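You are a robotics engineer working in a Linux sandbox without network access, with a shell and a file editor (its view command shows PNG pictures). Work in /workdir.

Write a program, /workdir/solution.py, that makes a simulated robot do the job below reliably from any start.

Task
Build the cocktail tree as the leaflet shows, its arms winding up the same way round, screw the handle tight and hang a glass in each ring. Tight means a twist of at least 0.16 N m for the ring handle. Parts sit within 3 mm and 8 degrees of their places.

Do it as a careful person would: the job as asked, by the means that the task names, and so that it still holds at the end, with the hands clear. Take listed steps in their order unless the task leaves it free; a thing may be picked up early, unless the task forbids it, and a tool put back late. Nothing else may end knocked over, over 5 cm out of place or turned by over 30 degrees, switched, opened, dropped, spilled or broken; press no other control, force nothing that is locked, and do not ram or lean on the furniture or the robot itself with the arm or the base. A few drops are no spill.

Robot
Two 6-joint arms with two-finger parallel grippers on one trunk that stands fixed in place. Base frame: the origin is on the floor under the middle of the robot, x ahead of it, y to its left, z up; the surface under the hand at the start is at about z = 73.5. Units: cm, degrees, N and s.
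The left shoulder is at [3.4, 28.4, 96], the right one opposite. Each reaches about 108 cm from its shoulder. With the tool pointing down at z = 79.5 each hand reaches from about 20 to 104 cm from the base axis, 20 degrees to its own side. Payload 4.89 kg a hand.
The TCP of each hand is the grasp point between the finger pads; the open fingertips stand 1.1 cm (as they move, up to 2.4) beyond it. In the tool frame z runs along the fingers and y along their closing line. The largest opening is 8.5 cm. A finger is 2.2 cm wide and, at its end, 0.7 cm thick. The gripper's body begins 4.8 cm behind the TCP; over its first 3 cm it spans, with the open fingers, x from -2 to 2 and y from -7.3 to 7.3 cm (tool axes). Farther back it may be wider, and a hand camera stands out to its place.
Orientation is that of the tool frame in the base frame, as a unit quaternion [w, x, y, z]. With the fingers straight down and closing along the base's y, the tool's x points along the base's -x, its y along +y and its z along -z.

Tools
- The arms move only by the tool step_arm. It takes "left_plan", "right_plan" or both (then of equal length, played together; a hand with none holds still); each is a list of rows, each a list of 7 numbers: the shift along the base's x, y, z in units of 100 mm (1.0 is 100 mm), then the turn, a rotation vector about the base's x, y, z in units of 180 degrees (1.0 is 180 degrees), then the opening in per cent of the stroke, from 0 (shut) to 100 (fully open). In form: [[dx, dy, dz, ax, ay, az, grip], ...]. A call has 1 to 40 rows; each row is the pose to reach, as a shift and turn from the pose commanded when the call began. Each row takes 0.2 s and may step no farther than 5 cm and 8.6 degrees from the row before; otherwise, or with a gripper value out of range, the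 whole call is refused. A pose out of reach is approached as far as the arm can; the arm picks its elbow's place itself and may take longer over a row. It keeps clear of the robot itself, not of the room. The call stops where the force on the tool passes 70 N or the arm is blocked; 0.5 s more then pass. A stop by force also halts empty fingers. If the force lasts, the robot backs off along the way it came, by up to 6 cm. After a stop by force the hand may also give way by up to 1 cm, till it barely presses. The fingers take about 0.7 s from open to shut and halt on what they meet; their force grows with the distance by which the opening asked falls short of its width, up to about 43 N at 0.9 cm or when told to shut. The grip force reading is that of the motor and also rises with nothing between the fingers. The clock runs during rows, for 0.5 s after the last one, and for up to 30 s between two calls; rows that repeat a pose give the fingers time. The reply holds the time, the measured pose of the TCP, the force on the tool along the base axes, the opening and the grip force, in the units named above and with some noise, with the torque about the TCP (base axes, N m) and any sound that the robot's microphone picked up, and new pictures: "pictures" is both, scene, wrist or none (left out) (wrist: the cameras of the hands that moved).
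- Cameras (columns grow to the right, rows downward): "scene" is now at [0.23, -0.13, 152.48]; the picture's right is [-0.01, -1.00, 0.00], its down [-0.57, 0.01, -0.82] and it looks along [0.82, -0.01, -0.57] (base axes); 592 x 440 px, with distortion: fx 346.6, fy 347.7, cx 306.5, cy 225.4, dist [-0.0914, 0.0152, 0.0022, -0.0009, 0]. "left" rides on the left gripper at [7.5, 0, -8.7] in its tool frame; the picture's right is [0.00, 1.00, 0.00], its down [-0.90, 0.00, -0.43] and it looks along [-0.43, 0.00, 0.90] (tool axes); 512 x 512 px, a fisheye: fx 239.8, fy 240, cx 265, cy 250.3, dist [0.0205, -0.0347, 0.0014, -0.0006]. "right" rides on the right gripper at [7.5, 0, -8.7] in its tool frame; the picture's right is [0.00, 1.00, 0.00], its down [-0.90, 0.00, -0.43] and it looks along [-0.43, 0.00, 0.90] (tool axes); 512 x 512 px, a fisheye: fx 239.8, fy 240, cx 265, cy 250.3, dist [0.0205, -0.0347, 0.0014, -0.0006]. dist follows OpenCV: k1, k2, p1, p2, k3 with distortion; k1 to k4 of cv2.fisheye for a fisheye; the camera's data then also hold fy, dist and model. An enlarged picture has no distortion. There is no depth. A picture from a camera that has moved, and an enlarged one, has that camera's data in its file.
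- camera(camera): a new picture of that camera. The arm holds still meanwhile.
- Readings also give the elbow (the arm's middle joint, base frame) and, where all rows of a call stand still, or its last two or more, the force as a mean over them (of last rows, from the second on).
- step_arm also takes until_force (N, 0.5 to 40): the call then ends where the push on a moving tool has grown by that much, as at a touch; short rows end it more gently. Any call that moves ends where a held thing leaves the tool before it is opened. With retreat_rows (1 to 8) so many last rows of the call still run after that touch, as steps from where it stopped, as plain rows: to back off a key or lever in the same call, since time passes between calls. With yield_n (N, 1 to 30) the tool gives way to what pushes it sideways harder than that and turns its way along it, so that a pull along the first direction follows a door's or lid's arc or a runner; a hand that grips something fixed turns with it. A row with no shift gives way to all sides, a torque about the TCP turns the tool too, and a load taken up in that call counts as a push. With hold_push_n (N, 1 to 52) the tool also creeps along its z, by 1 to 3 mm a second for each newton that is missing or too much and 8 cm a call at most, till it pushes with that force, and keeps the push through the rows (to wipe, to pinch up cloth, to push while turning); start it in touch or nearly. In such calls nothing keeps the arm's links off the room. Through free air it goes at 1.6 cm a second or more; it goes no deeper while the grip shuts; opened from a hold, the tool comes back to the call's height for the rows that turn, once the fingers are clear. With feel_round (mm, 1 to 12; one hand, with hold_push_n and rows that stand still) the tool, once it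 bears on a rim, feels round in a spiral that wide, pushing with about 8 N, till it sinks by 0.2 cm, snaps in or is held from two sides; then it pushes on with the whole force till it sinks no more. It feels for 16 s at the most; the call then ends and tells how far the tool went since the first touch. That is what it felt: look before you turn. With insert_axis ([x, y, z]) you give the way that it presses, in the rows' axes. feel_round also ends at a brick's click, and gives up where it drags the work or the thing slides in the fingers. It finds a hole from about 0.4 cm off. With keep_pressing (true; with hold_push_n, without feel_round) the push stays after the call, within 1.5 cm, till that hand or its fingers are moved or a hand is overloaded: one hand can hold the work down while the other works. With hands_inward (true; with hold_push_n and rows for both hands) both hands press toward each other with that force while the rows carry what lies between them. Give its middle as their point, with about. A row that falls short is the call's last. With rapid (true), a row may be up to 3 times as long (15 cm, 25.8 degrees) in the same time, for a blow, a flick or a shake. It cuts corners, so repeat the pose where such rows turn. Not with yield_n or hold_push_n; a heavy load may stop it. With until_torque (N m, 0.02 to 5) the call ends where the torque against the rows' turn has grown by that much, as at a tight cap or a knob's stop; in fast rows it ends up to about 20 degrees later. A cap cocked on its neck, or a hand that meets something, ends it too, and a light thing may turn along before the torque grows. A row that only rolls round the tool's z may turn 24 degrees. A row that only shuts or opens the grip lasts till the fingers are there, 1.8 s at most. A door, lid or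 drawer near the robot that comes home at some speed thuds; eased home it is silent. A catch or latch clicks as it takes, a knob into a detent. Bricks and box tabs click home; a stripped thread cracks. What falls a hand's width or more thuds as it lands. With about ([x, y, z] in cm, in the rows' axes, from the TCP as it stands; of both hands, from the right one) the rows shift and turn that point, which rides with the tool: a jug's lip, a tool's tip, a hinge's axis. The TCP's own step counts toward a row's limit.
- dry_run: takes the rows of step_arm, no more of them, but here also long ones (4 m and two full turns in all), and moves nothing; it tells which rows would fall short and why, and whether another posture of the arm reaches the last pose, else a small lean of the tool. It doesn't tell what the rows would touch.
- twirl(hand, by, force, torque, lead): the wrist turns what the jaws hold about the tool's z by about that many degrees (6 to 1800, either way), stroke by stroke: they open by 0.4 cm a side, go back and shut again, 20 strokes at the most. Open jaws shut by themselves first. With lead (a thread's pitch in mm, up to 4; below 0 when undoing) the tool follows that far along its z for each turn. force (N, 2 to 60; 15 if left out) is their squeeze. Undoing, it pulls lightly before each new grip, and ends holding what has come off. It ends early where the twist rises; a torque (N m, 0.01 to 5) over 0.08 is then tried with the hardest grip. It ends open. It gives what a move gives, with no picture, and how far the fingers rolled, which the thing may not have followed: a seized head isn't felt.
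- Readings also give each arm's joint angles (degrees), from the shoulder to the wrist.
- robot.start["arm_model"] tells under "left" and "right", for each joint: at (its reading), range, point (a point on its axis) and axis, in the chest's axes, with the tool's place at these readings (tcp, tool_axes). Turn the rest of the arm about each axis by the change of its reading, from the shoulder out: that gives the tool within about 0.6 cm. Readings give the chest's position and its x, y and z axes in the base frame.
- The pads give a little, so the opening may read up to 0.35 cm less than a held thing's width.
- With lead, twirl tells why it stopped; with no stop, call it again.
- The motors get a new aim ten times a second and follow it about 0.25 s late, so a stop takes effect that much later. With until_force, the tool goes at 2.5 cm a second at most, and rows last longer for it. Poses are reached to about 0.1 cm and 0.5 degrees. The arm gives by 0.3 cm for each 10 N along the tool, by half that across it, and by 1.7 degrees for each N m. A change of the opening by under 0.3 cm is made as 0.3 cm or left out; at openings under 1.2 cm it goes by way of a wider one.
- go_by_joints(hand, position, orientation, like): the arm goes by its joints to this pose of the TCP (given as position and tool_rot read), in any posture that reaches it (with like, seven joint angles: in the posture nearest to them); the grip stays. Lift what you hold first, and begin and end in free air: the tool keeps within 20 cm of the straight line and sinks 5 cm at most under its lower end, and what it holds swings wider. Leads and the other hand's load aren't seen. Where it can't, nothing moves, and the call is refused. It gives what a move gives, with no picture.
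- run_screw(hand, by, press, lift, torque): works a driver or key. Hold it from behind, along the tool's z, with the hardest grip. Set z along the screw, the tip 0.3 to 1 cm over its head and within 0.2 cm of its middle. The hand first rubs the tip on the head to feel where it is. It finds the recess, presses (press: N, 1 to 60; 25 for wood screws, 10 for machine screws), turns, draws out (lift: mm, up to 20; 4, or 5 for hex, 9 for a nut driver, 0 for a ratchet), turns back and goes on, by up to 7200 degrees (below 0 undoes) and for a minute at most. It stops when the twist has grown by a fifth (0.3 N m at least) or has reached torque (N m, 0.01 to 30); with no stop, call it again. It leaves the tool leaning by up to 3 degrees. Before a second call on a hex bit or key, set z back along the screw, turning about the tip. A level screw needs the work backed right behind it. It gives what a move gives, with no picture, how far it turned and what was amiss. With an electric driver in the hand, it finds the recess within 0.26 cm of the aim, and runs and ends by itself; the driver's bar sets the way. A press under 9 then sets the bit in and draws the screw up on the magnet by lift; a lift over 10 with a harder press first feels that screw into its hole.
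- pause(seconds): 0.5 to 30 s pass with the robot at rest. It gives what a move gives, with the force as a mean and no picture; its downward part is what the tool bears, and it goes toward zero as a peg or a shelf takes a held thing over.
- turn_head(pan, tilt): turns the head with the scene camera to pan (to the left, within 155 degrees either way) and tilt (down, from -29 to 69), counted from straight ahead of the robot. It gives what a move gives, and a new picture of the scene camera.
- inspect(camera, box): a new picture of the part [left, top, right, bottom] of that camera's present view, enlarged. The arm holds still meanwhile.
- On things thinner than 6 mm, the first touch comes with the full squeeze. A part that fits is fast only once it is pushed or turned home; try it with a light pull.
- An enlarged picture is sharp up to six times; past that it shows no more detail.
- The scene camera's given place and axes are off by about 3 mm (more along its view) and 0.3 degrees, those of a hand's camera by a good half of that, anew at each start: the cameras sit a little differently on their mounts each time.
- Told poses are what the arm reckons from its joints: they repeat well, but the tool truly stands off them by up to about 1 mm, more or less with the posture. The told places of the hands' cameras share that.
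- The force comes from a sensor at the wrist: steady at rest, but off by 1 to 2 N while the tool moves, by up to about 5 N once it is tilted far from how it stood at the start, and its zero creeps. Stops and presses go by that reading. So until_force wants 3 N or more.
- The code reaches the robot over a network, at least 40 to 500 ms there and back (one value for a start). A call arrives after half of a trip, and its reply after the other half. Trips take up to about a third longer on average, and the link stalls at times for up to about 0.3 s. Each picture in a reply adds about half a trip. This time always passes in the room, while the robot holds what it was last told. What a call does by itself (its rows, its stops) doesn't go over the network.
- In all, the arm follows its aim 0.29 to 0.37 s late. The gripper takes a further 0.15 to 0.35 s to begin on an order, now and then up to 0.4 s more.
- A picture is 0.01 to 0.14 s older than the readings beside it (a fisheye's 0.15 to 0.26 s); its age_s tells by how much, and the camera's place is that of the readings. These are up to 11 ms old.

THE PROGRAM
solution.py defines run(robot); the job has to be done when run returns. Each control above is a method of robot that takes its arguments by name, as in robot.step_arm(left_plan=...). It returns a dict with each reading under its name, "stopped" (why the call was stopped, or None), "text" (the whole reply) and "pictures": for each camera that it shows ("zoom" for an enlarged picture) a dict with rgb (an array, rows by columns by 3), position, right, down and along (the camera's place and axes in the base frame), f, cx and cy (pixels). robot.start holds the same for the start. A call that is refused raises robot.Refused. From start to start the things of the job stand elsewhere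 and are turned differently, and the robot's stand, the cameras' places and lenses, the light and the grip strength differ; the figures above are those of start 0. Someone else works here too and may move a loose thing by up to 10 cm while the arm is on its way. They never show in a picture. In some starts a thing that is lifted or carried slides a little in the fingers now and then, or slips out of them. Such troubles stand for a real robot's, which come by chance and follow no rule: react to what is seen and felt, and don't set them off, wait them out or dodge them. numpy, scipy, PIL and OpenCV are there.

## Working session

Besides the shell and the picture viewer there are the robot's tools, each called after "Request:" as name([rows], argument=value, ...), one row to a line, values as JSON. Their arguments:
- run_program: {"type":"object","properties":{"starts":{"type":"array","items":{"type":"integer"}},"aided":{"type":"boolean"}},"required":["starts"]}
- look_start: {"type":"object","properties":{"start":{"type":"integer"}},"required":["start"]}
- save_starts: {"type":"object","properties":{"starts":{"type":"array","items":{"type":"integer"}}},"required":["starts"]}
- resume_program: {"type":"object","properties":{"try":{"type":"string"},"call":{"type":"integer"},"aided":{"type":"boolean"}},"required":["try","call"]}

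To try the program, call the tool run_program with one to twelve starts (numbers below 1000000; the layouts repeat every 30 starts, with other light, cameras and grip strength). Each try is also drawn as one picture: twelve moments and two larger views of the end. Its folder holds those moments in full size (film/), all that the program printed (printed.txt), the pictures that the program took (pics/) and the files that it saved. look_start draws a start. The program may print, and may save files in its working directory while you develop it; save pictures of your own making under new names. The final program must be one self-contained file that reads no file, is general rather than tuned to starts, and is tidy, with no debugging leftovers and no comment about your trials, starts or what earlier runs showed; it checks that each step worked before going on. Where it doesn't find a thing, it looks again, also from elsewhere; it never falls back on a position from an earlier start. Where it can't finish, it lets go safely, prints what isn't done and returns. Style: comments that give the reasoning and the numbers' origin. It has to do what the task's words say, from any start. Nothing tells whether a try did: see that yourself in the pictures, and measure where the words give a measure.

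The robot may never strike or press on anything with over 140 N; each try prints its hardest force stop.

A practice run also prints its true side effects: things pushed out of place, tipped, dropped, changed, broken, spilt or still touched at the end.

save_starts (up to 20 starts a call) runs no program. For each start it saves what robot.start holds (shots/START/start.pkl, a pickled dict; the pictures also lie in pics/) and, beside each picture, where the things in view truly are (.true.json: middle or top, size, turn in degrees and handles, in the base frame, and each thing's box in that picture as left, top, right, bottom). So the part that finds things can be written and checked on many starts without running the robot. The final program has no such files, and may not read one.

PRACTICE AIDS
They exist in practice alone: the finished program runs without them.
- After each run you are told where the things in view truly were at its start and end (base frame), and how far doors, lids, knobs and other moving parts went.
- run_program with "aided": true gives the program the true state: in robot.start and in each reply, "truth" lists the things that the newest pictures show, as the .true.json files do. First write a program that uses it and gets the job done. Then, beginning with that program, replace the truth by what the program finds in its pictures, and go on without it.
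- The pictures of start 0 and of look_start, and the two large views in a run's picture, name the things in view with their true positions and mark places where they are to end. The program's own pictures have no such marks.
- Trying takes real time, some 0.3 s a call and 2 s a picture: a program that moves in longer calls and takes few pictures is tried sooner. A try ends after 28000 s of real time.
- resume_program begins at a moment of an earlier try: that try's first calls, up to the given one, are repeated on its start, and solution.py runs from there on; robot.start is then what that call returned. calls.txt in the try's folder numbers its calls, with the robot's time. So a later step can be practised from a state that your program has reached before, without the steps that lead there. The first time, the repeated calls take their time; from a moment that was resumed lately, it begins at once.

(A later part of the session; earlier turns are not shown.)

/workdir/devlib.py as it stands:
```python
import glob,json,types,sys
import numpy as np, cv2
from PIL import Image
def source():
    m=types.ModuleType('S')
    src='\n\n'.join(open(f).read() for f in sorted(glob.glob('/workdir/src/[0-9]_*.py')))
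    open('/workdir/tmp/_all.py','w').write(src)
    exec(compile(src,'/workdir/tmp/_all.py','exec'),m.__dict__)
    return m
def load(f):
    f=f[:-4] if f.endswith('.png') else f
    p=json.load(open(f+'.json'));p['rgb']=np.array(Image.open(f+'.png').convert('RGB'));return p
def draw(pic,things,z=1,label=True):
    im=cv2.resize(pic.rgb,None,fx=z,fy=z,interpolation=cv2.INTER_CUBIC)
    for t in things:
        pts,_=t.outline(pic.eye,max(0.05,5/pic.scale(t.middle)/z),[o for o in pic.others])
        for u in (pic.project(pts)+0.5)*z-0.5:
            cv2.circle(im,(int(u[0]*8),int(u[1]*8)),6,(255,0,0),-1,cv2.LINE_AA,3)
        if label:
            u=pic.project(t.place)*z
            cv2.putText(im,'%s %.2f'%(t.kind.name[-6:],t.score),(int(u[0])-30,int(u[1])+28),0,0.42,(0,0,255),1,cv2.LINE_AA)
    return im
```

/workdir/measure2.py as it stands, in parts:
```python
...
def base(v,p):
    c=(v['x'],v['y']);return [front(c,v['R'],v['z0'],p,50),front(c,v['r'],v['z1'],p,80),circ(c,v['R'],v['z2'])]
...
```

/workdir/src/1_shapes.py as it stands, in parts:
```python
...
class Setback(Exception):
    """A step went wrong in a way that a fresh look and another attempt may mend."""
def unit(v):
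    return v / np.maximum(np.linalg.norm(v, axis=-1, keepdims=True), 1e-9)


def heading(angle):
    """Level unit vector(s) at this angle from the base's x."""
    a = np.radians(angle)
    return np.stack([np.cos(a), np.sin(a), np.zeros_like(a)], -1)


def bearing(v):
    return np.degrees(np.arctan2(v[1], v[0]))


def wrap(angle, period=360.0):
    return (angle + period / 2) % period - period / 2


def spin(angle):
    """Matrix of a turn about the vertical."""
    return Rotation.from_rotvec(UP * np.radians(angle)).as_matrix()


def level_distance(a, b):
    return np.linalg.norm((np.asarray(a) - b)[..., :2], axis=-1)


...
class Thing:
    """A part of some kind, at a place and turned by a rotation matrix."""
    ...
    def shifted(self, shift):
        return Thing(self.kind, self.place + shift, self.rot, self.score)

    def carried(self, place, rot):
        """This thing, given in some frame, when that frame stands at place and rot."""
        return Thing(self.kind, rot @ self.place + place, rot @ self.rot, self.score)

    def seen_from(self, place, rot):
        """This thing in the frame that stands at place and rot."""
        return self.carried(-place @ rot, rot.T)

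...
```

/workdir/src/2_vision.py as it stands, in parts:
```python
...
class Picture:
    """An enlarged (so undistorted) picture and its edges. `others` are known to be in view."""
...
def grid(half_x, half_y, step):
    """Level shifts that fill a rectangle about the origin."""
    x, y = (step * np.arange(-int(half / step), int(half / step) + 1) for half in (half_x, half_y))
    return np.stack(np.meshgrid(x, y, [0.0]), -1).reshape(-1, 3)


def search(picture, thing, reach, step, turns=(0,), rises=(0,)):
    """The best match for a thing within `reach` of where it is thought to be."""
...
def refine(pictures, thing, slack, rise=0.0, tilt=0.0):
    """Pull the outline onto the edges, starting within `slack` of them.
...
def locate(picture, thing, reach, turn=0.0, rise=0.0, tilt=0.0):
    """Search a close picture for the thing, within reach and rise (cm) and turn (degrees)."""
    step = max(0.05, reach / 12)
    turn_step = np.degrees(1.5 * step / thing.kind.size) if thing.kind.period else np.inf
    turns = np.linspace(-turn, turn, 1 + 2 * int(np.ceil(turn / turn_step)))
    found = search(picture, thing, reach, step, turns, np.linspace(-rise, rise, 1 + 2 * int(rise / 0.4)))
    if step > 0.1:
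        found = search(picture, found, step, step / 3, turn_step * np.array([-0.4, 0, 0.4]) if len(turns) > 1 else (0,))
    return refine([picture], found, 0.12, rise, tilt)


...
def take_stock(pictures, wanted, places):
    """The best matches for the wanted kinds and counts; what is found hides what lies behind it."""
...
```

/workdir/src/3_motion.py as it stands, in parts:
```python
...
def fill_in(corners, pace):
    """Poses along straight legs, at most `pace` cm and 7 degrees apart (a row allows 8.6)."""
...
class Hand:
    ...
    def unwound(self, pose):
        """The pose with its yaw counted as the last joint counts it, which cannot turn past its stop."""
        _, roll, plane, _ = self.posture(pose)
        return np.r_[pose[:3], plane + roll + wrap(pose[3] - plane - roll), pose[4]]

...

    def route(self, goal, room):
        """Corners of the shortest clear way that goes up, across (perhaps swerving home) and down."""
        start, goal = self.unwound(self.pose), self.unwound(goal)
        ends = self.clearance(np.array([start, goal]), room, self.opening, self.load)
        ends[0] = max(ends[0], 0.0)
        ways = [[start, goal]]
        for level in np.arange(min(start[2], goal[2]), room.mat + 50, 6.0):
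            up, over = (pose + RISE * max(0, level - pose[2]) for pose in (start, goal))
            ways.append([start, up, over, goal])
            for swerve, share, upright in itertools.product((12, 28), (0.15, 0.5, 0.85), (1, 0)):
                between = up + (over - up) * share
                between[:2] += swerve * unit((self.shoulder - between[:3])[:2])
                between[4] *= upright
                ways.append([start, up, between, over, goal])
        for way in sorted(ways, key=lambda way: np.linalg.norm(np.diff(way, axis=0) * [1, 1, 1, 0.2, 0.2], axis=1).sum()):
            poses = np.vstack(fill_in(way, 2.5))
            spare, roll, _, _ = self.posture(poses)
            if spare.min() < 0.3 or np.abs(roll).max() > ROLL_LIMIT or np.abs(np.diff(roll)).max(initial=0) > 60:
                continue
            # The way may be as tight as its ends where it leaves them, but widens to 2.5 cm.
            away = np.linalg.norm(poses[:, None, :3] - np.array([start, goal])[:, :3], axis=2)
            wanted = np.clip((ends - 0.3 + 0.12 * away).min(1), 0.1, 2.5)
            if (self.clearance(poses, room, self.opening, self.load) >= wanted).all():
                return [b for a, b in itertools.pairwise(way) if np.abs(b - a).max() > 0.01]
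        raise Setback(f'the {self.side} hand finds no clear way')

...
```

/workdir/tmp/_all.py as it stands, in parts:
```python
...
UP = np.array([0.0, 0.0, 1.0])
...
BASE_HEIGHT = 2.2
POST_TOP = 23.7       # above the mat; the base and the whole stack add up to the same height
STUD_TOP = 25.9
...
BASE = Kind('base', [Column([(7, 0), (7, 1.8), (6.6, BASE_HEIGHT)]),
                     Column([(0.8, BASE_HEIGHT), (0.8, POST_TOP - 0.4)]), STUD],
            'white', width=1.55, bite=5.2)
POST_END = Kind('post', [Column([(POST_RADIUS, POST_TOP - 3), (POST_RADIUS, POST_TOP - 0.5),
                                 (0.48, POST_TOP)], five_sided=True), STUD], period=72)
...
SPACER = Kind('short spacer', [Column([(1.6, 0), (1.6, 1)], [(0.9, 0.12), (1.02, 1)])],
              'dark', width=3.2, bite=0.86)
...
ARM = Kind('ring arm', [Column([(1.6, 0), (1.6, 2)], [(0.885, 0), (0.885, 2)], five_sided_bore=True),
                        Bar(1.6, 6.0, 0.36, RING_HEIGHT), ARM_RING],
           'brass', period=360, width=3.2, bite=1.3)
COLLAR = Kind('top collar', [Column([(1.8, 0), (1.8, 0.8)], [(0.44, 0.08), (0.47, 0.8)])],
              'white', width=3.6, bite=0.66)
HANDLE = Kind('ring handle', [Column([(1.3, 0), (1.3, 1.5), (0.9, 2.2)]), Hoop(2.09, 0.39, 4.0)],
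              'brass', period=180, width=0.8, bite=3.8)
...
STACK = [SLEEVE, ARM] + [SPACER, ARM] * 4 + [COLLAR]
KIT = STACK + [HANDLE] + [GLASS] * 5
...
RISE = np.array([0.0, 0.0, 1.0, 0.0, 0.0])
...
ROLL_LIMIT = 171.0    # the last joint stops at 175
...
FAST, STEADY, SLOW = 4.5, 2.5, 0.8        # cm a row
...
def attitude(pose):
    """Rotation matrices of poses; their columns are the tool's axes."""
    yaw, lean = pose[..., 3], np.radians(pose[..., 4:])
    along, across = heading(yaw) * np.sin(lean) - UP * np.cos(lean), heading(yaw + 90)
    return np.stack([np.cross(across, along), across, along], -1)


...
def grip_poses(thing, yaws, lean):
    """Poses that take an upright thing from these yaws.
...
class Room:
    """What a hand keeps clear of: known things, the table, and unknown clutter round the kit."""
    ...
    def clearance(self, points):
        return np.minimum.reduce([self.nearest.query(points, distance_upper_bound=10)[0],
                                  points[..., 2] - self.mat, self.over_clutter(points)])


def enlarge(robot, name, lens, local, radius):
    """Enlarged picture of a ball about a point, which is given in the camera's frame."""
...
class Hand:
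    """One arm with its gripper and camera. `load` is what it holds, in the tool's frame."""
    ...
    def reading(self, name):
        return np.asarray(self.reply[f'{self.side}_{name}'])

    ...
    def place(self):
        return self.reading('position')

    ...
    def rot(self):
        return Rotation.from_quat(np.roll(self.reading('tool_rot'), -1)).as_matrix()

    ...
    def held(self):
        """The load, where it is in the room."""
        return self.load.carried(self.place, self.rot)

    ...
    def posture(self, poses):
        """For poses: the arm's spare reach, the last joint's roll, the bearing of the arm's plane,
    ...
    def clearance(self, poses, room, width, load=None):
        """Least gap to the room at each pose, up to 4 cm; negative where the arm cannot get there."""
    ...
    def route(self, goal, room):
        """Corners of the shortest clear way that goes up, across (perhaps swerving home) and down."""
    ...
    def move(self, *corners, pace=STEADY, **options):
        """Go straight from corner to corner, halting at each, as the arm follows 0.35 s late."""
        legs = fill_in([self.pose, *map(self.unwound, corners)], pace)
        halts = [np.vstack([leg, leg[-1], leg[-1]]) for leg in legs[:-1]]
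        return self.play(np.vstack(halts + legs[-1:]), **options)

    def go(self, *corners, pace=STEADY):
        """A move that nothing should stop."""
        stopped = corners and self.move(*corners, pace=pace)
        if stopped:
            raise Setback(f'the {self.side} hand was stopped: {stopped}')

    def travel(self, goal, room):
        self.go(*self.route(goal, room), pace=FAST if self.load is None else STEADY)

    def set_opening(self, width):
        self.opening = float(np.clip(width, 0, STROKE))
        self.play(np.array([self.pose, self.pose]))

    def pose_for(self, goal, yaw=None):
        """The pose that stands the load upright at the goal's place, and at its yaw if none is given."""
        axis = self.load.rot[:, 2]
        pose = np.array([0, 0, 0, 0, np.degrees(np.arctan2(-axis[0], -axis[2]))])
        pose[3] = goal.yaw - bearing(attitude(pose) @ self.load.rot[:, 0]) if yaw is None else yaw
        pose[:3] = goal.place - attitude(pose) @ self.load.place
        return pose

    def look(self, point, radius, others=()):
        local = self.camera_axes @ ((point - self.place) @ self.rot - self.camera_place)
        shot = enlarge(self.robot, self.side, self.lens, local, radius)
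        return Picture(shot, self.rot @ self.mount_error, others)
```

View /workdir/tmp/m.png

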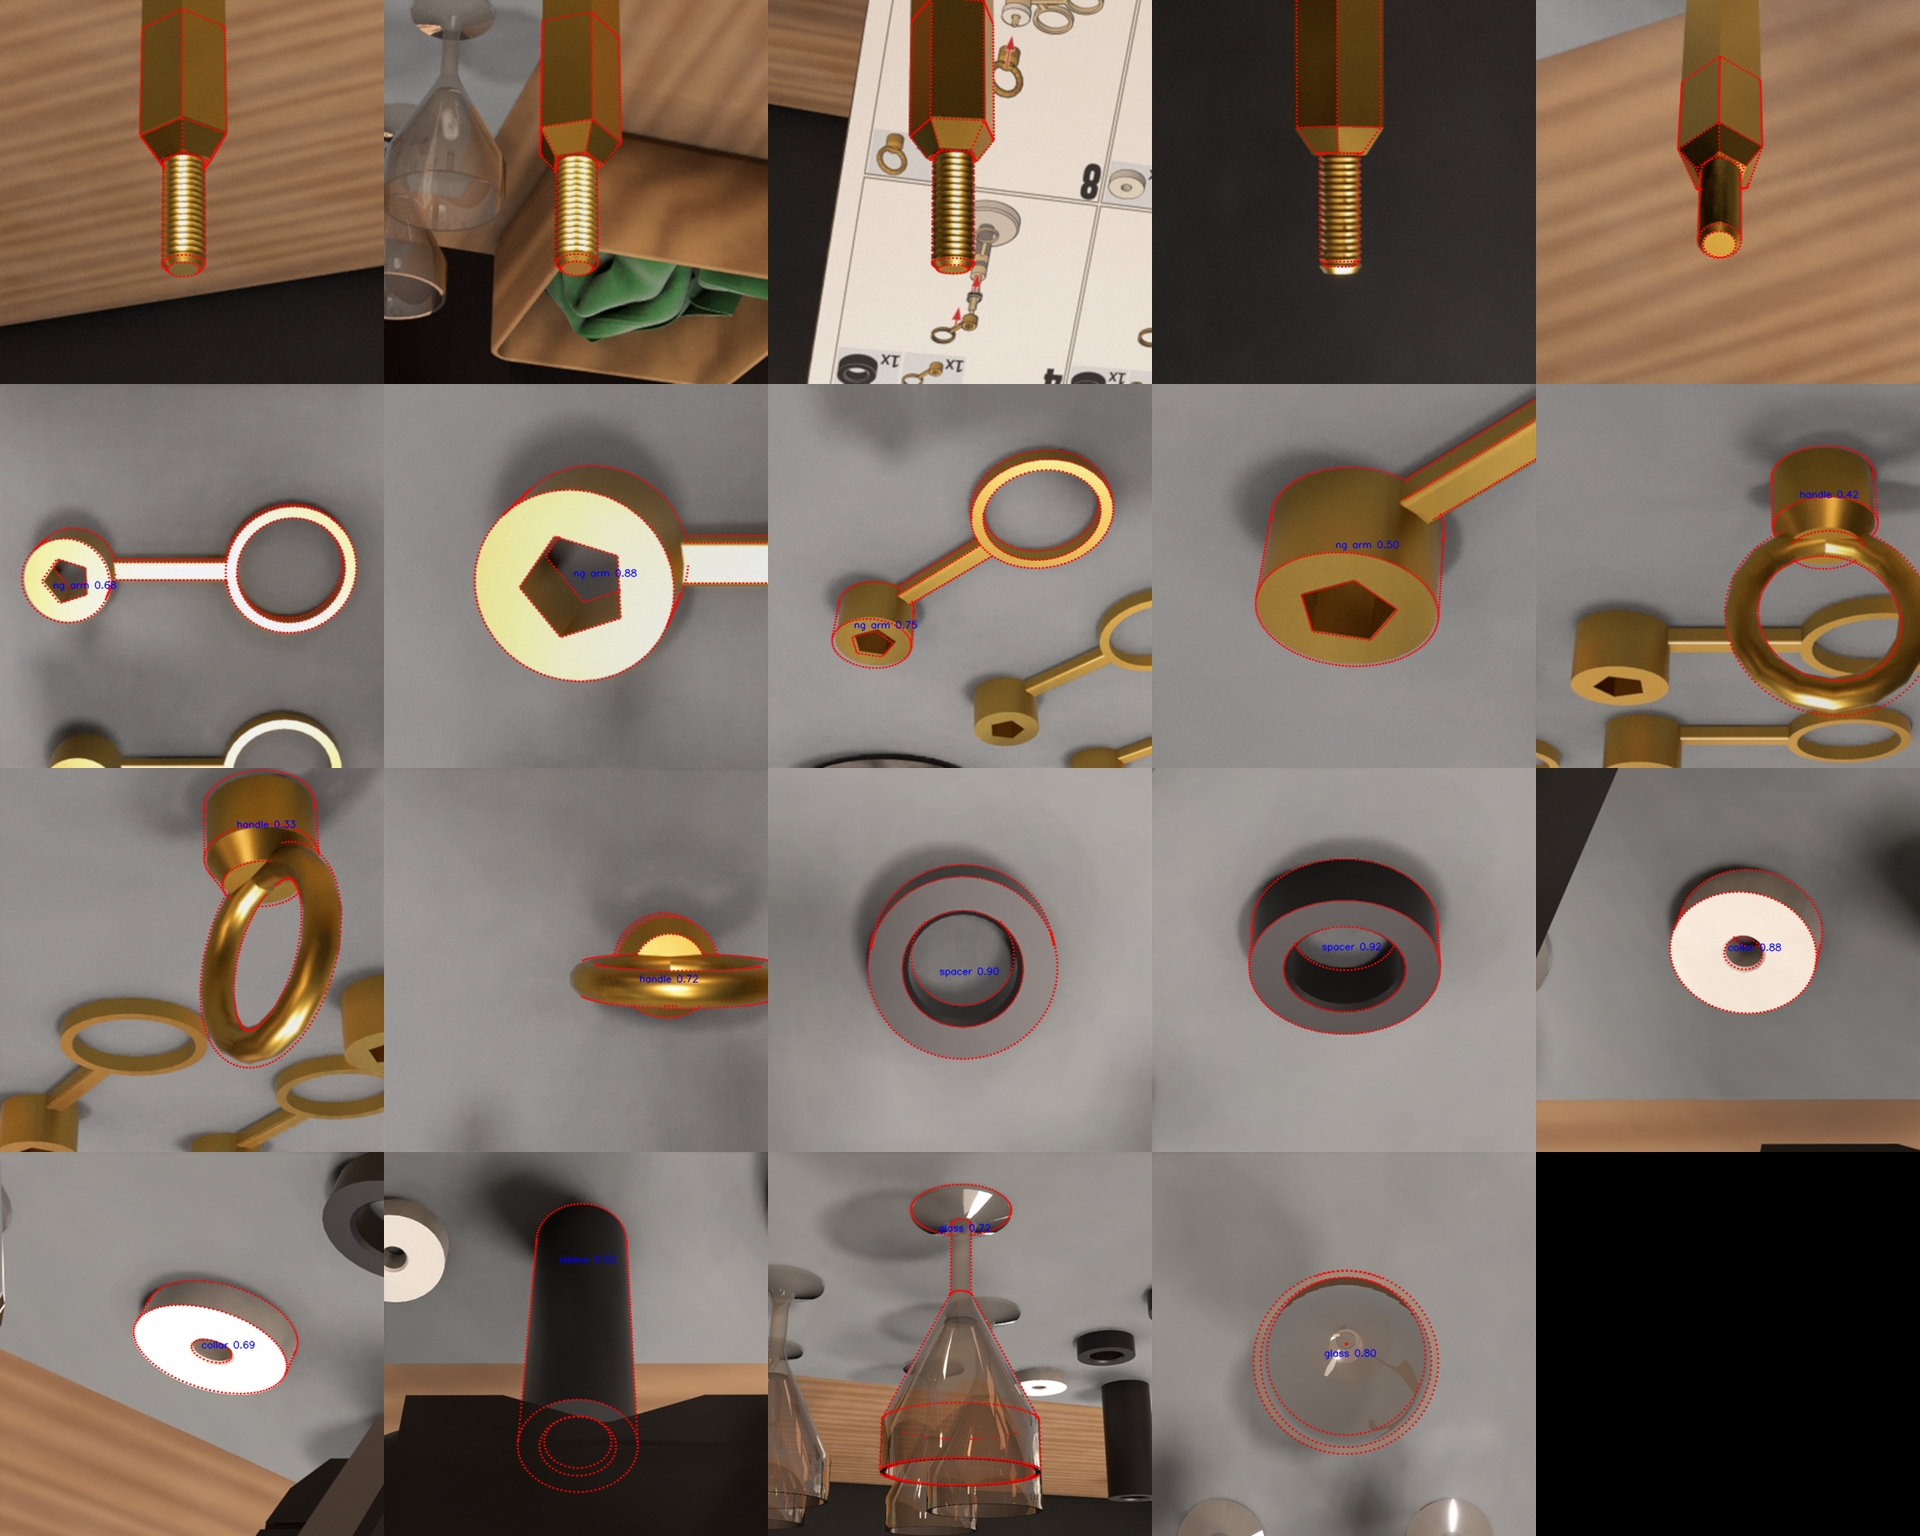

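```bash
cd /workdir && python3 - <<'EOF'
s=open('src/2_vision.py').read()
old=s[s.index("    turn_step = np.degrees(1.5 * step"):s.index("    return refine([picture], found, 0.12")]
new='''    turn_step = np.degrees(1.5 * step / thing.kind.size) if thing.kind.period else 0.0
    turns = np.linspace(-turn, turn, 1 + 2 * int(np.ceil(turn / turn_step))) if turn_step else (0,)
    found = search(picture, thing, reach, step, turns, rise_steps(rise))
    if step > 0.1:
        found = search(picture, found, step, step / 3, {-0.4 * turn_step, 0, 0.4 * turn_step})
'''
s=s.replace(old,new).replace("rise_steps(rise)","0.3 * np.arange(-int(rise / 0.3), int(rise / 0.3) + 1)")
open('src/2_vision.py','w').write(s)
EOF
cat > src/4_job.py <<'EOF'
# ---------------------------------------------------------------------------------------------
# The job

TABLE = 73.5          # as told; the mat's top is then measured
# At this lean the camera looks straight down between the fingers, and the whole hand stays at
# least 0.5 cm behind the post, so it can lead a part all the way down.
STACK_LEAN = -52.0
JAW_GAP = 2.2         # the jaws open this much wider than the thing they go round
HOVER = 2.5           # the fingertips wait this far over a thing while the camera checks on it
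TOUCH = 4.0           # N; the reading is off by up to 2 while the tool moves
YAWS = np.arange(0.0, 360, 6)

Carry = namedtuple('Carry', 'merit hand thing lean take_yaw give_yaw')


def stack_places():
    """The parts on the post from the bottom up, in the base's frame, the first arm along its x."""
    parts, height = [], BASE_HEIGHT
    for kind in STACK:
        arms_below = sum(part.kind is ARM for part in parts)
        parts.append(Thing(kind, UP * height, spin(72 * arms_below)))
        height += kind.height
    return parts


class Job:
    def __init__(self, robot):
        self.robot = robot
        self.hands = Hand(robot, 'left'), Hand(robot, 'right')
        self.mat, self.head_error, self.head_lens = TABLE + 0.5, np.zeros(3), None
        # Until the kit is found, it may lie anywhere that the hands reach.
        self.area = np.array([54.0, -62.0]), np.array([104.0, 62.0])
        self.base, self.loose, self.built = None, [], []

    # -- What is where ------------------------------------------------------------------------

    @property
    def tree(self):
        return [self.base] + [self.on_tree(part) for part in self.built] if self.base else []

    def on_tree(self, part):
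        return part.carried(self.base.place, self.base.rot)

    def room(self, *without, tree=True):
        things = [thing for thing in self.loose if thing not in without]
        return Room(things + (self.tree if tree else []), self.mat, self.area)

    def head_look(self, point, radius, others=()):
        lens = self.head_lens
        local = np.array([lens['right'], lens['down'], lens['along']]) @ (point - lens['position'])
        return Picture(enlarge(self.robot, 'scene', lens, local, radius), self.head_error, others)

    def survey(self):
        """Find the base, if it is not yet known, and all that is not yet on the tree."""
        wanted = Counter(KIT) - Counter(part.kind for part in self.built) + Counter([BASE] * (not self.base))
        low, high = self.area
        if self.loose:
            # Nothing is moved by more than 10 cm, so look round the known places first.
            known = np.array([thing.place[:2] for thing in self.loose])
            low, high = np.maximum(low, known.min(0) - 11), np.minimum(high, known.max(0) + 11)
        middle, half = np.r_[(low + high) / 2, self.mat], (high - low) / 2
        # A tile is 48 cm wide; they overlap by an arm's length, so each thing is whole in one.
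        count = int(np.ceil(2 * half[1] / 35))
        tiles = [middle + [0, half[1] * ((2 * k + 1) / count - 1), 3] for k in range(count)]
        pictures = [self.head_look(tile, 24, self.tree) for tile in tiles]
        found = take_stock(pictures, wanted, middle + grid(*half, 0.25))
        self.loose = [thing for thing in found if thing.kind is not BASE]
        self.base = self.base or next((thing for thing in found if thing.kind is BASE), None)
        missing = wanted - Counter(thing.kind for thing in found)
        if missing:
            print('not seen:', ', '.join(kind.name for kind in missing.elements()))

    def get_bearings(self):
        for hand in self.hands:
            hand.go(hand.pose + RISE * max(0, self.mat + 32 - hand.pose[2]), hand.rest, pace=FAST)
        # From the head, the middle of the hands' reach on the table lies 42 degrees down.
        self.head_lens = self.robot.turn_head(pan=0, tilt=42)['pictures']['scene']
        self.survey()
        if not self.base:
            raise Setback('the base is not to be seen')
        points = np.vstack([thing.skin for thing in self.loose + self.tree])[:, :2]
        self.area = points.min(0) - 4, points.max(0) + 4

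    def calibrate(self, hand):
        """Measure one flat part from all round: the differences tell how the camera is mounted."""
        flat = [thing for thing in self.loose if thing.kind in (ARM, SPACER, COLLAR)]
        room = self.room()

        def views(thing):
            plane = bearing(thing.place - hand.shoulder)
            poses = np.array([[0, 0, 0, plane + yaw, lean] for yaw, lean in
                              ((0, 10), (0, 35), (90, 0), (-90, 0), (140, STACK_LEAN), (-140, STACK_LEAN))], float)
            # From 18 cm, about as far as the camera is from things at work.
            poses[:, :3] = thing.middle - attitude(poses) @ (hand.camera_place + 18 * hand.camera_axes[2])
            return poses[hand.clearance(poses, room, hand.opening) > 2]

        thing = max(flat, key=lambda thing: len(views(thing)) - 0.05 * level_distance(thing.place, hand.shoulder))
        rows, places, seen = [], [], thing
        for pose in sorted(map(hand.unwound, views(thing)), key=lambda pose: abs(pose[3] - 1)):
            hand.travel(pose, room)
            picture = hand.look(seen.middle, thing.kind.size + (1.2 if rows else 3))
            seen = locate(picture, seen, 0.8 if rows else 2.5, turn=6, rise=0.6 if rows else 1.0)
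            if seen.score < 0.5:
                raise Setback(f'the {thing.kind.name} is not where it was')
            # Distance comes from apparent size alone, so it counts less than direction.
            sight = unit(seen.middle - picture.eye)
            weight = np.eye(3) - 0.6 * np.outer(sight, sight)
            rows.append(weight @ np.c_[np.eye(3), -hand.rot])
            places.append(weight @ seen.middle)
        solution = np.linalg.lstsq(np.vstack(rows), np.concatenate(places))[0]
        misfit = np.abs(np.vstack(rows) @ solution - np.concatenate(places)).max()
        if len(rows) < 3 or misfit > 0.25:
            raise Setback(f'the {hand.side} camera\'s views disagree')
        hand.mount_error = hand.mount_error + solution[3:]
        # The same part tells the mat's height and by how much the head camera is off.
        shift = solution[:3] - thing.middle
        self.mat, self.head_error = self.mat + shift[2], self.head_error + shift
        self.base, *self.loose = (other.shifted(shift) for other in (self.base, *self.loose))
        self.rest(hand)

    def find_post(self, hand, reach=0.7, turn=8.0):
        """Measure the post's end with a hand's camera, and so the base's place and turn."""
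        guess = Thing(POST_END, self.base.place, self.base.rot)
        picture = hand.look(guess.place + UP * POST_TOP, 1.9 + reach, [hand.held] if hand.load else [])
        post = locate(picture, guess, reach, turn)
        if post.score < 0.45:
            raise Setback('the post is not where it was')
        self.base = Thing(BASE, post.place, post.rot)

    def check_load(self, hand):
        """Measure where the load sits in the fingers now."""
        expected = hand.held
        picture = hand.look(expected.middle, expected.kind.size + 1)
        seen = locate(picture, expected, 0.7, turn=6, rise=0.3, tilt=3)
        # A lean under 1.5 degrees is within the picture's error; the part was upright when taken.
        if Rotation.from_matrix(seen.rot @ (spin(seen.yaw - expected.yaw) @ expected.rot).T).magnitude() < np.radians(1.5):
            seen = refine([picture], Thing(seen.kind, seen.middle - expected.middle + expected.place, expected.rot), 0.1, rise=0.3)
        if seen.score < 0.3:
            raise Setback(f'the {seen.kind.name} is not where it should be in the fingers')
        hand.load = seen.seen_from(hand.place, hand.rot)

    # -- Taking and giving --------------------------------------------------------------------

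    def rest(self, hand):
        hand.travel(hand.rest, self.room())

    def plan(self, things, goal, lift, leans, hands=None, tree=True):
        """The roomiest way to take one of the things and lower it by `lift` onto the goal."""
        kind, carries = goal.kind, []
        width, goal_room = kind.width + JAW_GAP, self.room(*things[:len(things) == 1], tree=tree)

        def gaps(hand, thing, yaws, lean, room, lift):
            poses = grip_poses(thing, yaws, lean) + np.linspace(0, lift, 2 + int(lift / 4))[:, None, None] * RISE
            gap = hand.clearance(poses.reshape(-1, 5), room, width).reshape(len(poses), -1).min(0)
            # Leave room to correct the yaw and the place by a little.
            spare, roll, _, _ = hand.posture(poses)
            return np.minimum.reduce([gap, 2 * spare.min(0) - 1, (ROLL_LIMIT - 4 - np.abs(roll).max(0)) / 3])

        for hand, lean in itertools.product(hands or self.hands, leans):
            give = gaps(hand, goal, goal.yaw + YAWS, lean, goal_room, lift)
            for thing in things if give.max() > 0.5 else ():
                room = self.room(thing, tree=thing is not self.base)
                take = gaps(hand, thing, thing.yaw + YAWS, lean, room, kind.bite + HOVER)
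                if kind is HANDLE:
                    take[YAWS % 180 != 0] = -9    # by the ring's flat faces
                if kind is BASE:
                    take[YAWS % 36 != 18] = -9    # with one pad on a side of the post
                both = np.minimum(np.minimum(take[:, None], give), 3.0)
                if kind in (ARM, BASE):
                    both[YAWS[:, None] != YAWS] = -9    # these must arrive at the goal's yaw
                takes, gives = (np.abs(hand.posture(grip_poses(t, t.yaw + YAWS, lean))[1]) for t in (thing, goal))
                # Of equally roomy ways, the plainest: little lean, little turning, near things.
                turning = np.abs(hand.posture(grip_poses(thing, thing.yaw + YAWS, lean))[1][:, None]
                                 - hand.posture(grip_poses(goal, goal.yaw + YAWS, lean))[1])
                merit = both - 0.002 * turning - 0.01 * abs(lean) - 0.01 * level_distance(thing.place, hand.shoulder)
                i, j = np.unravel_index(merit.argmax(), merit.shape)
                if both[i, j] > 0.5:
                    carries.append(Carry(merit[i, j], hand, thing, lean, thing.yaw + YAWS[i], goal.yaw + YAWS[j]))
        return max(carries, key=lambda carry: carry.merit, default=None)

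    def take(self, carry):
        """Take a loose thing and lift it clear."""
        hand, thing, kind = carry.hand, carry.thing, carry.thing.kind
        hover = (kind.bite + HOVER) * RISE
        hand.opening = kind.width + JAW_GAP
        hand.travel(grip_poses(thing, carry.take_yaw, carry.lean) + hover, self.room())
        seen = locate(hand.look(thing.middle, kind.size + 1.5), thing, 1.2, turn=6)
        if seen.score < 0.45:
            raise Setback(f'the {kind.name} is not where it was')
        pose = grip_poses(seen, carry.take_yaw + wrap(seen.yaw - thing.yaw), carry.lean)
        self.grip(hand, seen, pose)
        self.loose.remove(thing)
        hand.go(pose + hover)

    def grip(self, hand, thing, pose):
        kind = thing.kind
        hand.go(pose + (kind.bite + 0.5) * RISE)
        if hand.move(pose, pace=SLOW, until_force=TOUCH):
            # A touch at the very end is the mat; any higher, a finger has met something.
            short = hand.place[2] - pose[2]
            hand.go(hand.pose + RISE * (0.25 if short < 0.25 else kind.bite + HOVER))
            if short >= 0.25:
                raise Setback(f'a finger met something beside the {kind.name}')
        hand.set_opening(0)
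        if not -0.5 < hand.reading('width') - kind.width < 0.25:
            hand.set_opening(kind.width + JAW_GAP)
            hand.go(pose + (kind.bite + HOVER) * RISE)
            raise Setback(f'the fingers missed the {kind.name}')
        hand.load = thing.seen_from(hand.place, hand.rot)
        hand.load.place[1] = 0    # the jaws centre it

    def release(self, hand):
        """Open and draw back along the fingers, till their tips are clear."""
        kind, hand.load = hand.load.kind, None
        hand.set_opening(kind.width + JAW_GAP)
        hand.go(hand.pose + 0.5 * RISE + np.r_[-(kind.bite + 4) * hand.rot[:, 2], 0, 0])

    def lower(self, hand, goal, yaw=None, force=TOUCH):
        """Lower the load until it meets something; returns how far over the goal it stopped."""
        hand.move(hand.pose_for(goal, yaw) - 0.5 * RISE, pace=SLOW, until_force=force)
        return hand.held.place[2] - goal.place[2]

    # -- The steps ----------------------------------------------------------------------------

    def draw_base_near(self):
        """Screwing needs the hand upright over the post; bring the base just within that reach."""
        hand = self.screwing_hand = min(self.hands, key=lambda hand: level_distance(self.base.place, hand.shoulder))
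        homeward = unit((hand.shoulder - self.base.place) * [1, 1, 0])
        shifts = np.arange(0, 15, 0.1)[:, None] * homeward
        top = grip_poses(Thing(HANDLE, self.base.place + UP * (STUD_TOP + 0.8)), 0, 0)
        shift = shifts[np.argmax(hand.posture(top + np.c_[shifts, 0 * shifts[:, :2]])[0] > 1.2)]
        carry = self.plan([self.base], self.base.shifted(shift), 1, [STACK_LEAN], [hand], tree=False)
        hand.opening = BASE.width + JAW_GAP
        # From here the camera looks straight down on the post.
        view = grip_poses(self.base, carry.take_yaw, STACK_LEAN) + (BASE.bite + HOVER) * RISE
        view[:3] -= 2.5 * heading(carry.take_yaw)
        hand.travel(view, self.room())
        self.find_post(hand, reach=1.5, turn=36)
        # The post's sides point five ways; the first arm takes the one nearest to the robot.
        self.base.rot = spin(180 + wrap(self.base.yaw - 180, 72))
        goal = self.base.shifted(shift)
        carry = self.plan([self.base], goal, 1, [STACK_LEAN], [hand], tree=False)
        pose = grip_poses(self.base, carry.take_yaw, STACK_LEAN)
        hand.travel(pose + (BASE.bite + HOVER) * RISE, self.room())
        self.grip(hand, self.base, pose)
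        # The arm gives 0.3 cm under the base's kilogram.
        hand.go(pose + RISE, hand.pose_for(goal) + RISE, pace=SLOW)
        self.lower(hand, goal, force=7)
        self.base = Thing(BASE, [*hand.held.place[:2], self.mat], goal.rot)
        self.release(hand)
        self.rest(hand)

    def thread(self, part):
        """Put the next part on the post and lead it down to its seat."""
        kind = part.kind
        lift = STUD_TOP + 0.7 - part.place[2]
        self.survey()
        carry = self.plan([thing for thing in self.loose if thing.kind is kind], self.on_tree(part), lift, [STACK_LEAN], tree=False)
        if not carry:
            raise Setback(f'no way to bring a {kind.name} to the post')
        hand, yaw = carry.hand, None if kind is ARM else carry.give_yaw
        self.take(carry)
        for _ in range(3):
            # With the part a little beyond the post, the camera sees both from above.
            view = hand.pose_for(self.on_tree(part), yaw) + lift * RISE
            view[:3] -= 2.9 * heading(view[3])
            hand.travel(view, self.room())
            self.check_load(hand)
            self.find_post(hand)
            over = hand.pose_for(self.on_tree(part), yaw) + lift * RISE
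            hand.go(over, pace=SLOW)
            if abs(self.lower(hand, self.on_tree(part), yaw, force=7)) < 0.3:
                break
            hand.go(over)
        else:
            raise Setback(f'the {kind.name} does not go down the post')
        self.built.append(part)
        self.release(hand)
        self.rest(hand)

    def attempt(self, step, *arguments):
        step(*arguments)

    def build(self):
        self.attempt(self.get_bearings)
        for hand in self.hands:
            self.attempt(self.calibrate, hand)
        self.attempt(self.draw_base_near)
        for part in stack_places():
            self.attempt(self.thread, part)


def run(robot):
    Job(robot).build()
EOF
cat > t_plan.py <<'EOF'
from devlib import *
import pickle,time
np.set_printoptions(precision=1,suppress=True,linewidth=170)
S=source();T=S.Thing
class R: start=pickle.load(open('shots/0/start.pkl','rb'))
J=S.Job(R);J.mat=74.4
def mk(k,ps,yaw=0): return [T(k,[*p,74.4],S.spin(yaw)) for p in ps]
J.loose=mk(S.SLEEVE,[(90.3,-4.5)])+mk(S.SPACER,[(82.8,-4),(75.8,-4),(75.8,-10.5),(82.8,-10.5)])+mk(S.COLLAR,[(90.3,-11)])+mk(S.ARM,[(90.8,22.5),(81.8,22.5),(72.8,22.5),(87.8,37.5),(78.8,37.5)],90)+mk(S.HANDLE,[(69.8,43.5)],90)+mk(S.GLASS,[(90.8,-18),(90.8,-28),(81.3,-18.5),(81.3,-28.5),(72.3,-23)])
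J.base=T(S.BASE,[87.3,9.1,74.4],S.spin(198))
pts=np.vstack([t.skin for t in J.loose+J.tree])[:,:2];J.area=pts.min(0)-4,pts.max(0)+4;print(J.area)
J.base=T(S.BASE,[83.4,10.7,74.4],S.spin(198))
if __name__=='__main__':
  for part in S.stack_places():
    t0=time.time();lift=S.STUD_TOP+0.7-part.place[2]
    c=J.plan([t for t in J.loose if t.kind is part.kind],J.on_tree(part),lift,[-52],tree=False)
    if c is None: print(part.kind.name,'none');J.built.append(part);continue
    h=c.hand;t1=time.time()
    print(part.kind.name,'%.2f'%c.merit,h.side,c.thing.place,'az take %.0f give %.0f'%(S.wrap(c.take_yaw+180),S.wrap(c.give_yaw+180)),'%.1fs'%(t1-t0))
    h.pose=h.rest;h.opening=5.4;h.load=None
    p=S.grip_poses(c.thing,c.take_yaw,-52);hv=p+(part.kind.bite+2.5)*S.RISE
    print('   ',*h.route(hv,J.room()));h.pose=hv;h.load=c.thing.seen_from(p[:3],S.attitude(p));J.loose.remove(c.thing);h.opening=3.2
    v=h.pose_for(J.on_tree(part),c.give_yaw)+lift*S.RISE;v[:3]-=2.9*S.heading(v[3])
    print('   ',*h.route(v,J.room()));J.built.append(part)
    h.pose=h.pose_for(J.on_tree(part),c.give_yaw);h.load=None;h.pose=h.pose+np.r_[-5*S.attitude(h.pose)[:,2],0,0]
    print('   ',*h.route(h.rest,J.room()),'%.1fs'%(time.time()-t1))
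EOF
python3 t_plan.py
```

```text
(array([ 64.5, -35.2]), array([98.3, 52.5]))
long sleeve 1.55 right [90.3 -4.5 74.4] az take -24 give -12 0.0s
    [ 57.  -22.   89.3 132.6 -44.2] [ 89.2  -4.   86.7 156.  -52. ]
    [ 89.2  -4.   98.7 156.  -52. ] [ 85.1  10.3 108.4 168.  -52. ]
    [ 63.8  -4.9  89.6 142.8 -44.2] [ 48. -56. 104.   0.   0.] 0.0s
ring arm 1.33 left [72.8 22.5 74.4] az take -42 give 66 0.1s
    [ 71.9  23.3  87.2 138.  -52. ] [ 71.9  23.3  81.2 138.  -52. ]
    [ 71.9  23.3  87.2 138.  -52. ] [ 56.   23.6 101.5 -76.2 -52. ] [  84.1   12.3  104.  -114.   -52. ]Traceback (most recent call last):
  File "/workdir/t_plan.py", line 25, in <module>
    print('   ',*h.route(h.rest,J.room()),'%.1fs'%(time.time()-t1))
                 ~~~~~~~^^^^^^^^^^^^^^^^^
  File "/workdir/tmp/_all.py", line 738, in route
    raise Setback(f'the {self.side} hand finds no clear way')
S.Setback: the left hand finds no clear way
```

```bash
cd /workdir && cat > t_dbg.py <<'EOF'
from t_plan import *
h=J.hands[0];J.built=S.stack_places()[:2];J.loose=[t for t in J.loose if not (t.kind is S.ARM and t.place[0]<73)]
p=S.grip_poses(J.on_tree(J.built[1]),-114,-52);h.opening=5.4
for b in (0,3,5,8):
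    q=p+np.r_[-b*S.attitude(p)[:,2],0,0];print(q,h.clearance(q[None],J.room(),5.4),h.posture(q)[:3])
    print(h.posture(q)[3][[0,3,6,11,16,20]])
EOF
python3 t_dbg.py
```

```text
(array([ 64.5, -35.2]), array([98.3, 52.5]))
[  82.9    9.6   87.1 -114.   -52. ] [1.] (np.float64(7.2260935058432665), np.float64(-85.62704059302365), np.float64(-26.695512035387328))
[[ 72.3   8.7 102.6]
 [ 62.4  13.6 106.7]
 [ 52.6  18.6 110.7]
 [ 66.3  -3.3 102.6]
 [ 75.2  -7.8 102. ]
 [ 77.5  -2.6  97.5]]
[  82.     7.5   88.9 -114.   -52. ] [2.2] (np.float64(6.456230018302634), np.float64(-83.0417986260106), np.float64(-28.297007509360412))
[[ 71.8   6.6 104.8]
 [ 61.9  11.9 108.3]
 [ 52.   17.2 111.8]
 [ 65.4  -5.2 104.8]
 [ 74.2  -9.9 103.8]
 [ 76.5  -4.7  99.4]]
[  81.3    6.    90.2 -114.   -52. ] [3.1] (np.float64(5.869223044001075), np.float64(-81.33957961743606), np.float64(-29.357201563338624))
[[ 71.5   5.2 106.3]
 [ 61.6  10.7 109.3]
 [ 51.7  16.3 112.4]
 [ 64.9  -6.5 106.3]
 [ 73.6 -11.4 105.1]
 [ 75.9  -6.2 100.6]]
[  80.4    3.9   92.  -114.   -52. ] [4.] (np.float64(4.882368114460348), np.float64(-78.82477215296485), np.float64(-30.93468970261023))
[[ 71.    3.  108.5]
 [ 61.1   9.  110.8]
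 [ 51.2  14.9 113.1]
 [ 64.1  -8.5 108.5]
 [ 72.6 -13.5 106.9]
 [ 74.9  -8.3 102.5]]
```

```bash
cd /workdir && python3 - <<'EOF'
s=open('src/3_motion.py').read()
a=s.index("    def route(self");b=s.index("            poses = np.vstack(fill_in(way, 2.5))")
s=s[:a]+'''    def route(self, goal, room):
        """Corners of a short clear way that goes up, across (perhaps round a corner) and down."""
        start, goal = self.unwound(self.pose), self.unwound(goal)
        ends = self.clearance(np.array([start, goal]), room, self.opening, self.load)
        ends[0] = max(ends[0], 0.0)
        ways, dice = [], np.random.default_rng(0)
        for level in np.arange(min(start[2], goal[2]), room.mat + 48, 4.0):
            ways.append([start, *(pose + RISE * max(0, level - pose[2]) for pose in (start, goal)), goal])
        for _ in range(500):
            up, over = (pose + RISE * max(0, dice.uniform(-25, 25)) for pose in (start, goal))
            corner = up + (over - up) * np.clip(dice.uniform(-0.3, 1.3), 0, 1)
            corner[:3] += dice.uniform([-35, -20, -5], [5, 20, 20])
            corner[4] *= dice.integers(2)
            ways.append([start, up, corner, over, goal])

        def length(way):
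            # A row covers 4.5 cm or 7 degrees, and each corner costs a halt.
            legs = np.linalg.norm(np.diff(way, axis=0) * [1, 1, 1, 0.3, 0.3], axis=1)
            return legs.sum() + 10 * np.count_nonzero(legs)

        for way in sorted(ways, key=length):
'''+s[b:]
open('src/3_motion.py','w').write(s)
EOF
python3 t_plan.py
```

```text
(array([ 64.5, -35.2]), array([98.3, 52.5]))
long sleeve 1.55 right [90.3 -4.5 74.4] az take -24 give -12 0.0s
    [ 53.7 -41.  110.1  59.8 -19.9] [ 89.2  -4.   86.7 156.  -52. ]
    [ 89.2  -4.   98.7 156.  -52. ] [ 85.1  10.3 108.4 168.  -52. ]
    [ 64.2  -9.6  98.6 124.8  -0. ] [ 48. -56. 104.   0.   0.] 0.1s
ring arm 1.33 left [72.8 22.5 74.4] az take -42 give 66 0.1s
    [57.7 39.6 95.3 68.4 -0. ] [ 71.9  23.3  81.2 138.  -52. ]
    [58.3 32.8 96.6  5.2 -0. ] [  84.1   12.3  104.  -114.   -52. ]
    [ 58.6  10.2 101.  -91.8  -0. ] [ 48.  56. 104.  -0.   0.] 0.2s
short spacer 0.11 right [ 75.8 -10.5  74.4] az take -60 give -30 0.1s
    [ 46.1 -27.6  94.5  48.1 -20.9] [ 75.2  -9.5  80.2 120.  -52. ]
    [ 75.2  -9.5 100.2 120.  -52. ] [ 84.9   9.8 103.4 150.  -52. ]
    [ 66.3   1.7  97.1 150.  -52. ] [ 48. -56. 104.   0.   0.] 0.2s
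ring arm 0.56 left [78.8 37.5 74.4] az take 84 give -96 0.1s
    [ 56.5  40.9  94.9 -33.8 -18.3] [ 78.7  36.3  81.2 -96.  -52. ]
    [ 78.7  36.3  88.3 -96.  -52. ] [ 75.2  11.2 117.2  53.3  -0. ] [ 83.2   9.  104.   84.  -52. ]
    [ 48.  56. 104.  -0.   0.] 0.2s
short spacer 1.64 left [75.8 -4.  74.4] az take 6 give 18 0.1s
    [ 45.9  41.6  94.5 -69.8 -20.9] [  74.6   -4.1   80.2 -174.   -52. ]
    [  72.1   -4.3  100.3 -173.8  -52. ] [  85.1   11.2  107.4 -162.   -52. ] [  85.1   11.2  103.4 -162.   -52. ]
    [ 65.9  23.8  99.4 -76.  -24.4] [ 48.  56. 104.  -0.   0.] 0.2s
ring arm -0.16 left [87.8 37.5 74.4] az take 66 give -42 0.1s
    [ 59.5  41.   94.9 -40.1 -18.3] [  87.3   36.4   81.2 -114.   -52. ]
    [  87.3   36.4   98.3 -114.   -52. ] [ 62.4  22.  117.9  64.7  -0. ] [ 84.7   9.5 104.  138.  -52. ]
    [ 48.  56. 104.  -0.   0.] 0.4s
short spacer -0.23 right [82.8 -4.  74.4] az take -6 give 0 0.1s
    [ 48.7 -25.4  94.5  69.8 -20.9] [ 81.6  -3.9  80.2 174.  -52. ]
    [ 71.2  -7.2  90.8 175.3  -0. ] [ 85.1  10.7 107.  180.  -52. ] [ 85.1  10.7 103.4 180.  -52. ]
    [ 48. -56. 104.   0.   0.] 0.4s
ring arm 0.67 left [81.8 22.5 74.4] az take -36 give -72 0.1s
    [62.1 39.6 95.3 71.4 -0. ] [ 80.9  23.2  81.2 144.  -52. ]
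    [ 76.5  19.3 113.4 115.6 -52. ] [ 83.9   9.  104.  108.  -52. ]
    [ 48.  56. 104.  -0.   0.] 0.2s
short spacer 0.31 right [ 82.8 -10.5  74.4] az take -30 give -18 0.0s
    [ 64.8 -13.5 105.8  92.5 -32.1] [ 81.8  -9.9  80.2 150.  -52. ]
    [ 73.   -7.1 101.8 154.6 -52. ] [ 85.1  10.2 103.4 162.  -52. ]
    [ 65.2 -14.9 111.7 111.4 -35.8] [ 48. -56. 104.   0.   0.] 0.2s
ring arm -1.11 left [90.8 22.5 74.4] az take -24 give 12 0.0s
    [ 78.1  22.   82.6 156.  -52. ] [ 89.7  23.   81.2 156.  -52. ]Traceback (most recent call last):
  File "/workdir/t_plan.py", line 23, in <module>
    print('   ',*h.route(v,J.room()));J.built.append(part)
                 ~~~~~~~^^^^^^^^^^^^
  File "/workdir/tmp/_all.py", line 744, in route
    raise Setback(f'the {self.side} hand finds no clear way')
S.Setback: the left hand finds no clear way
```

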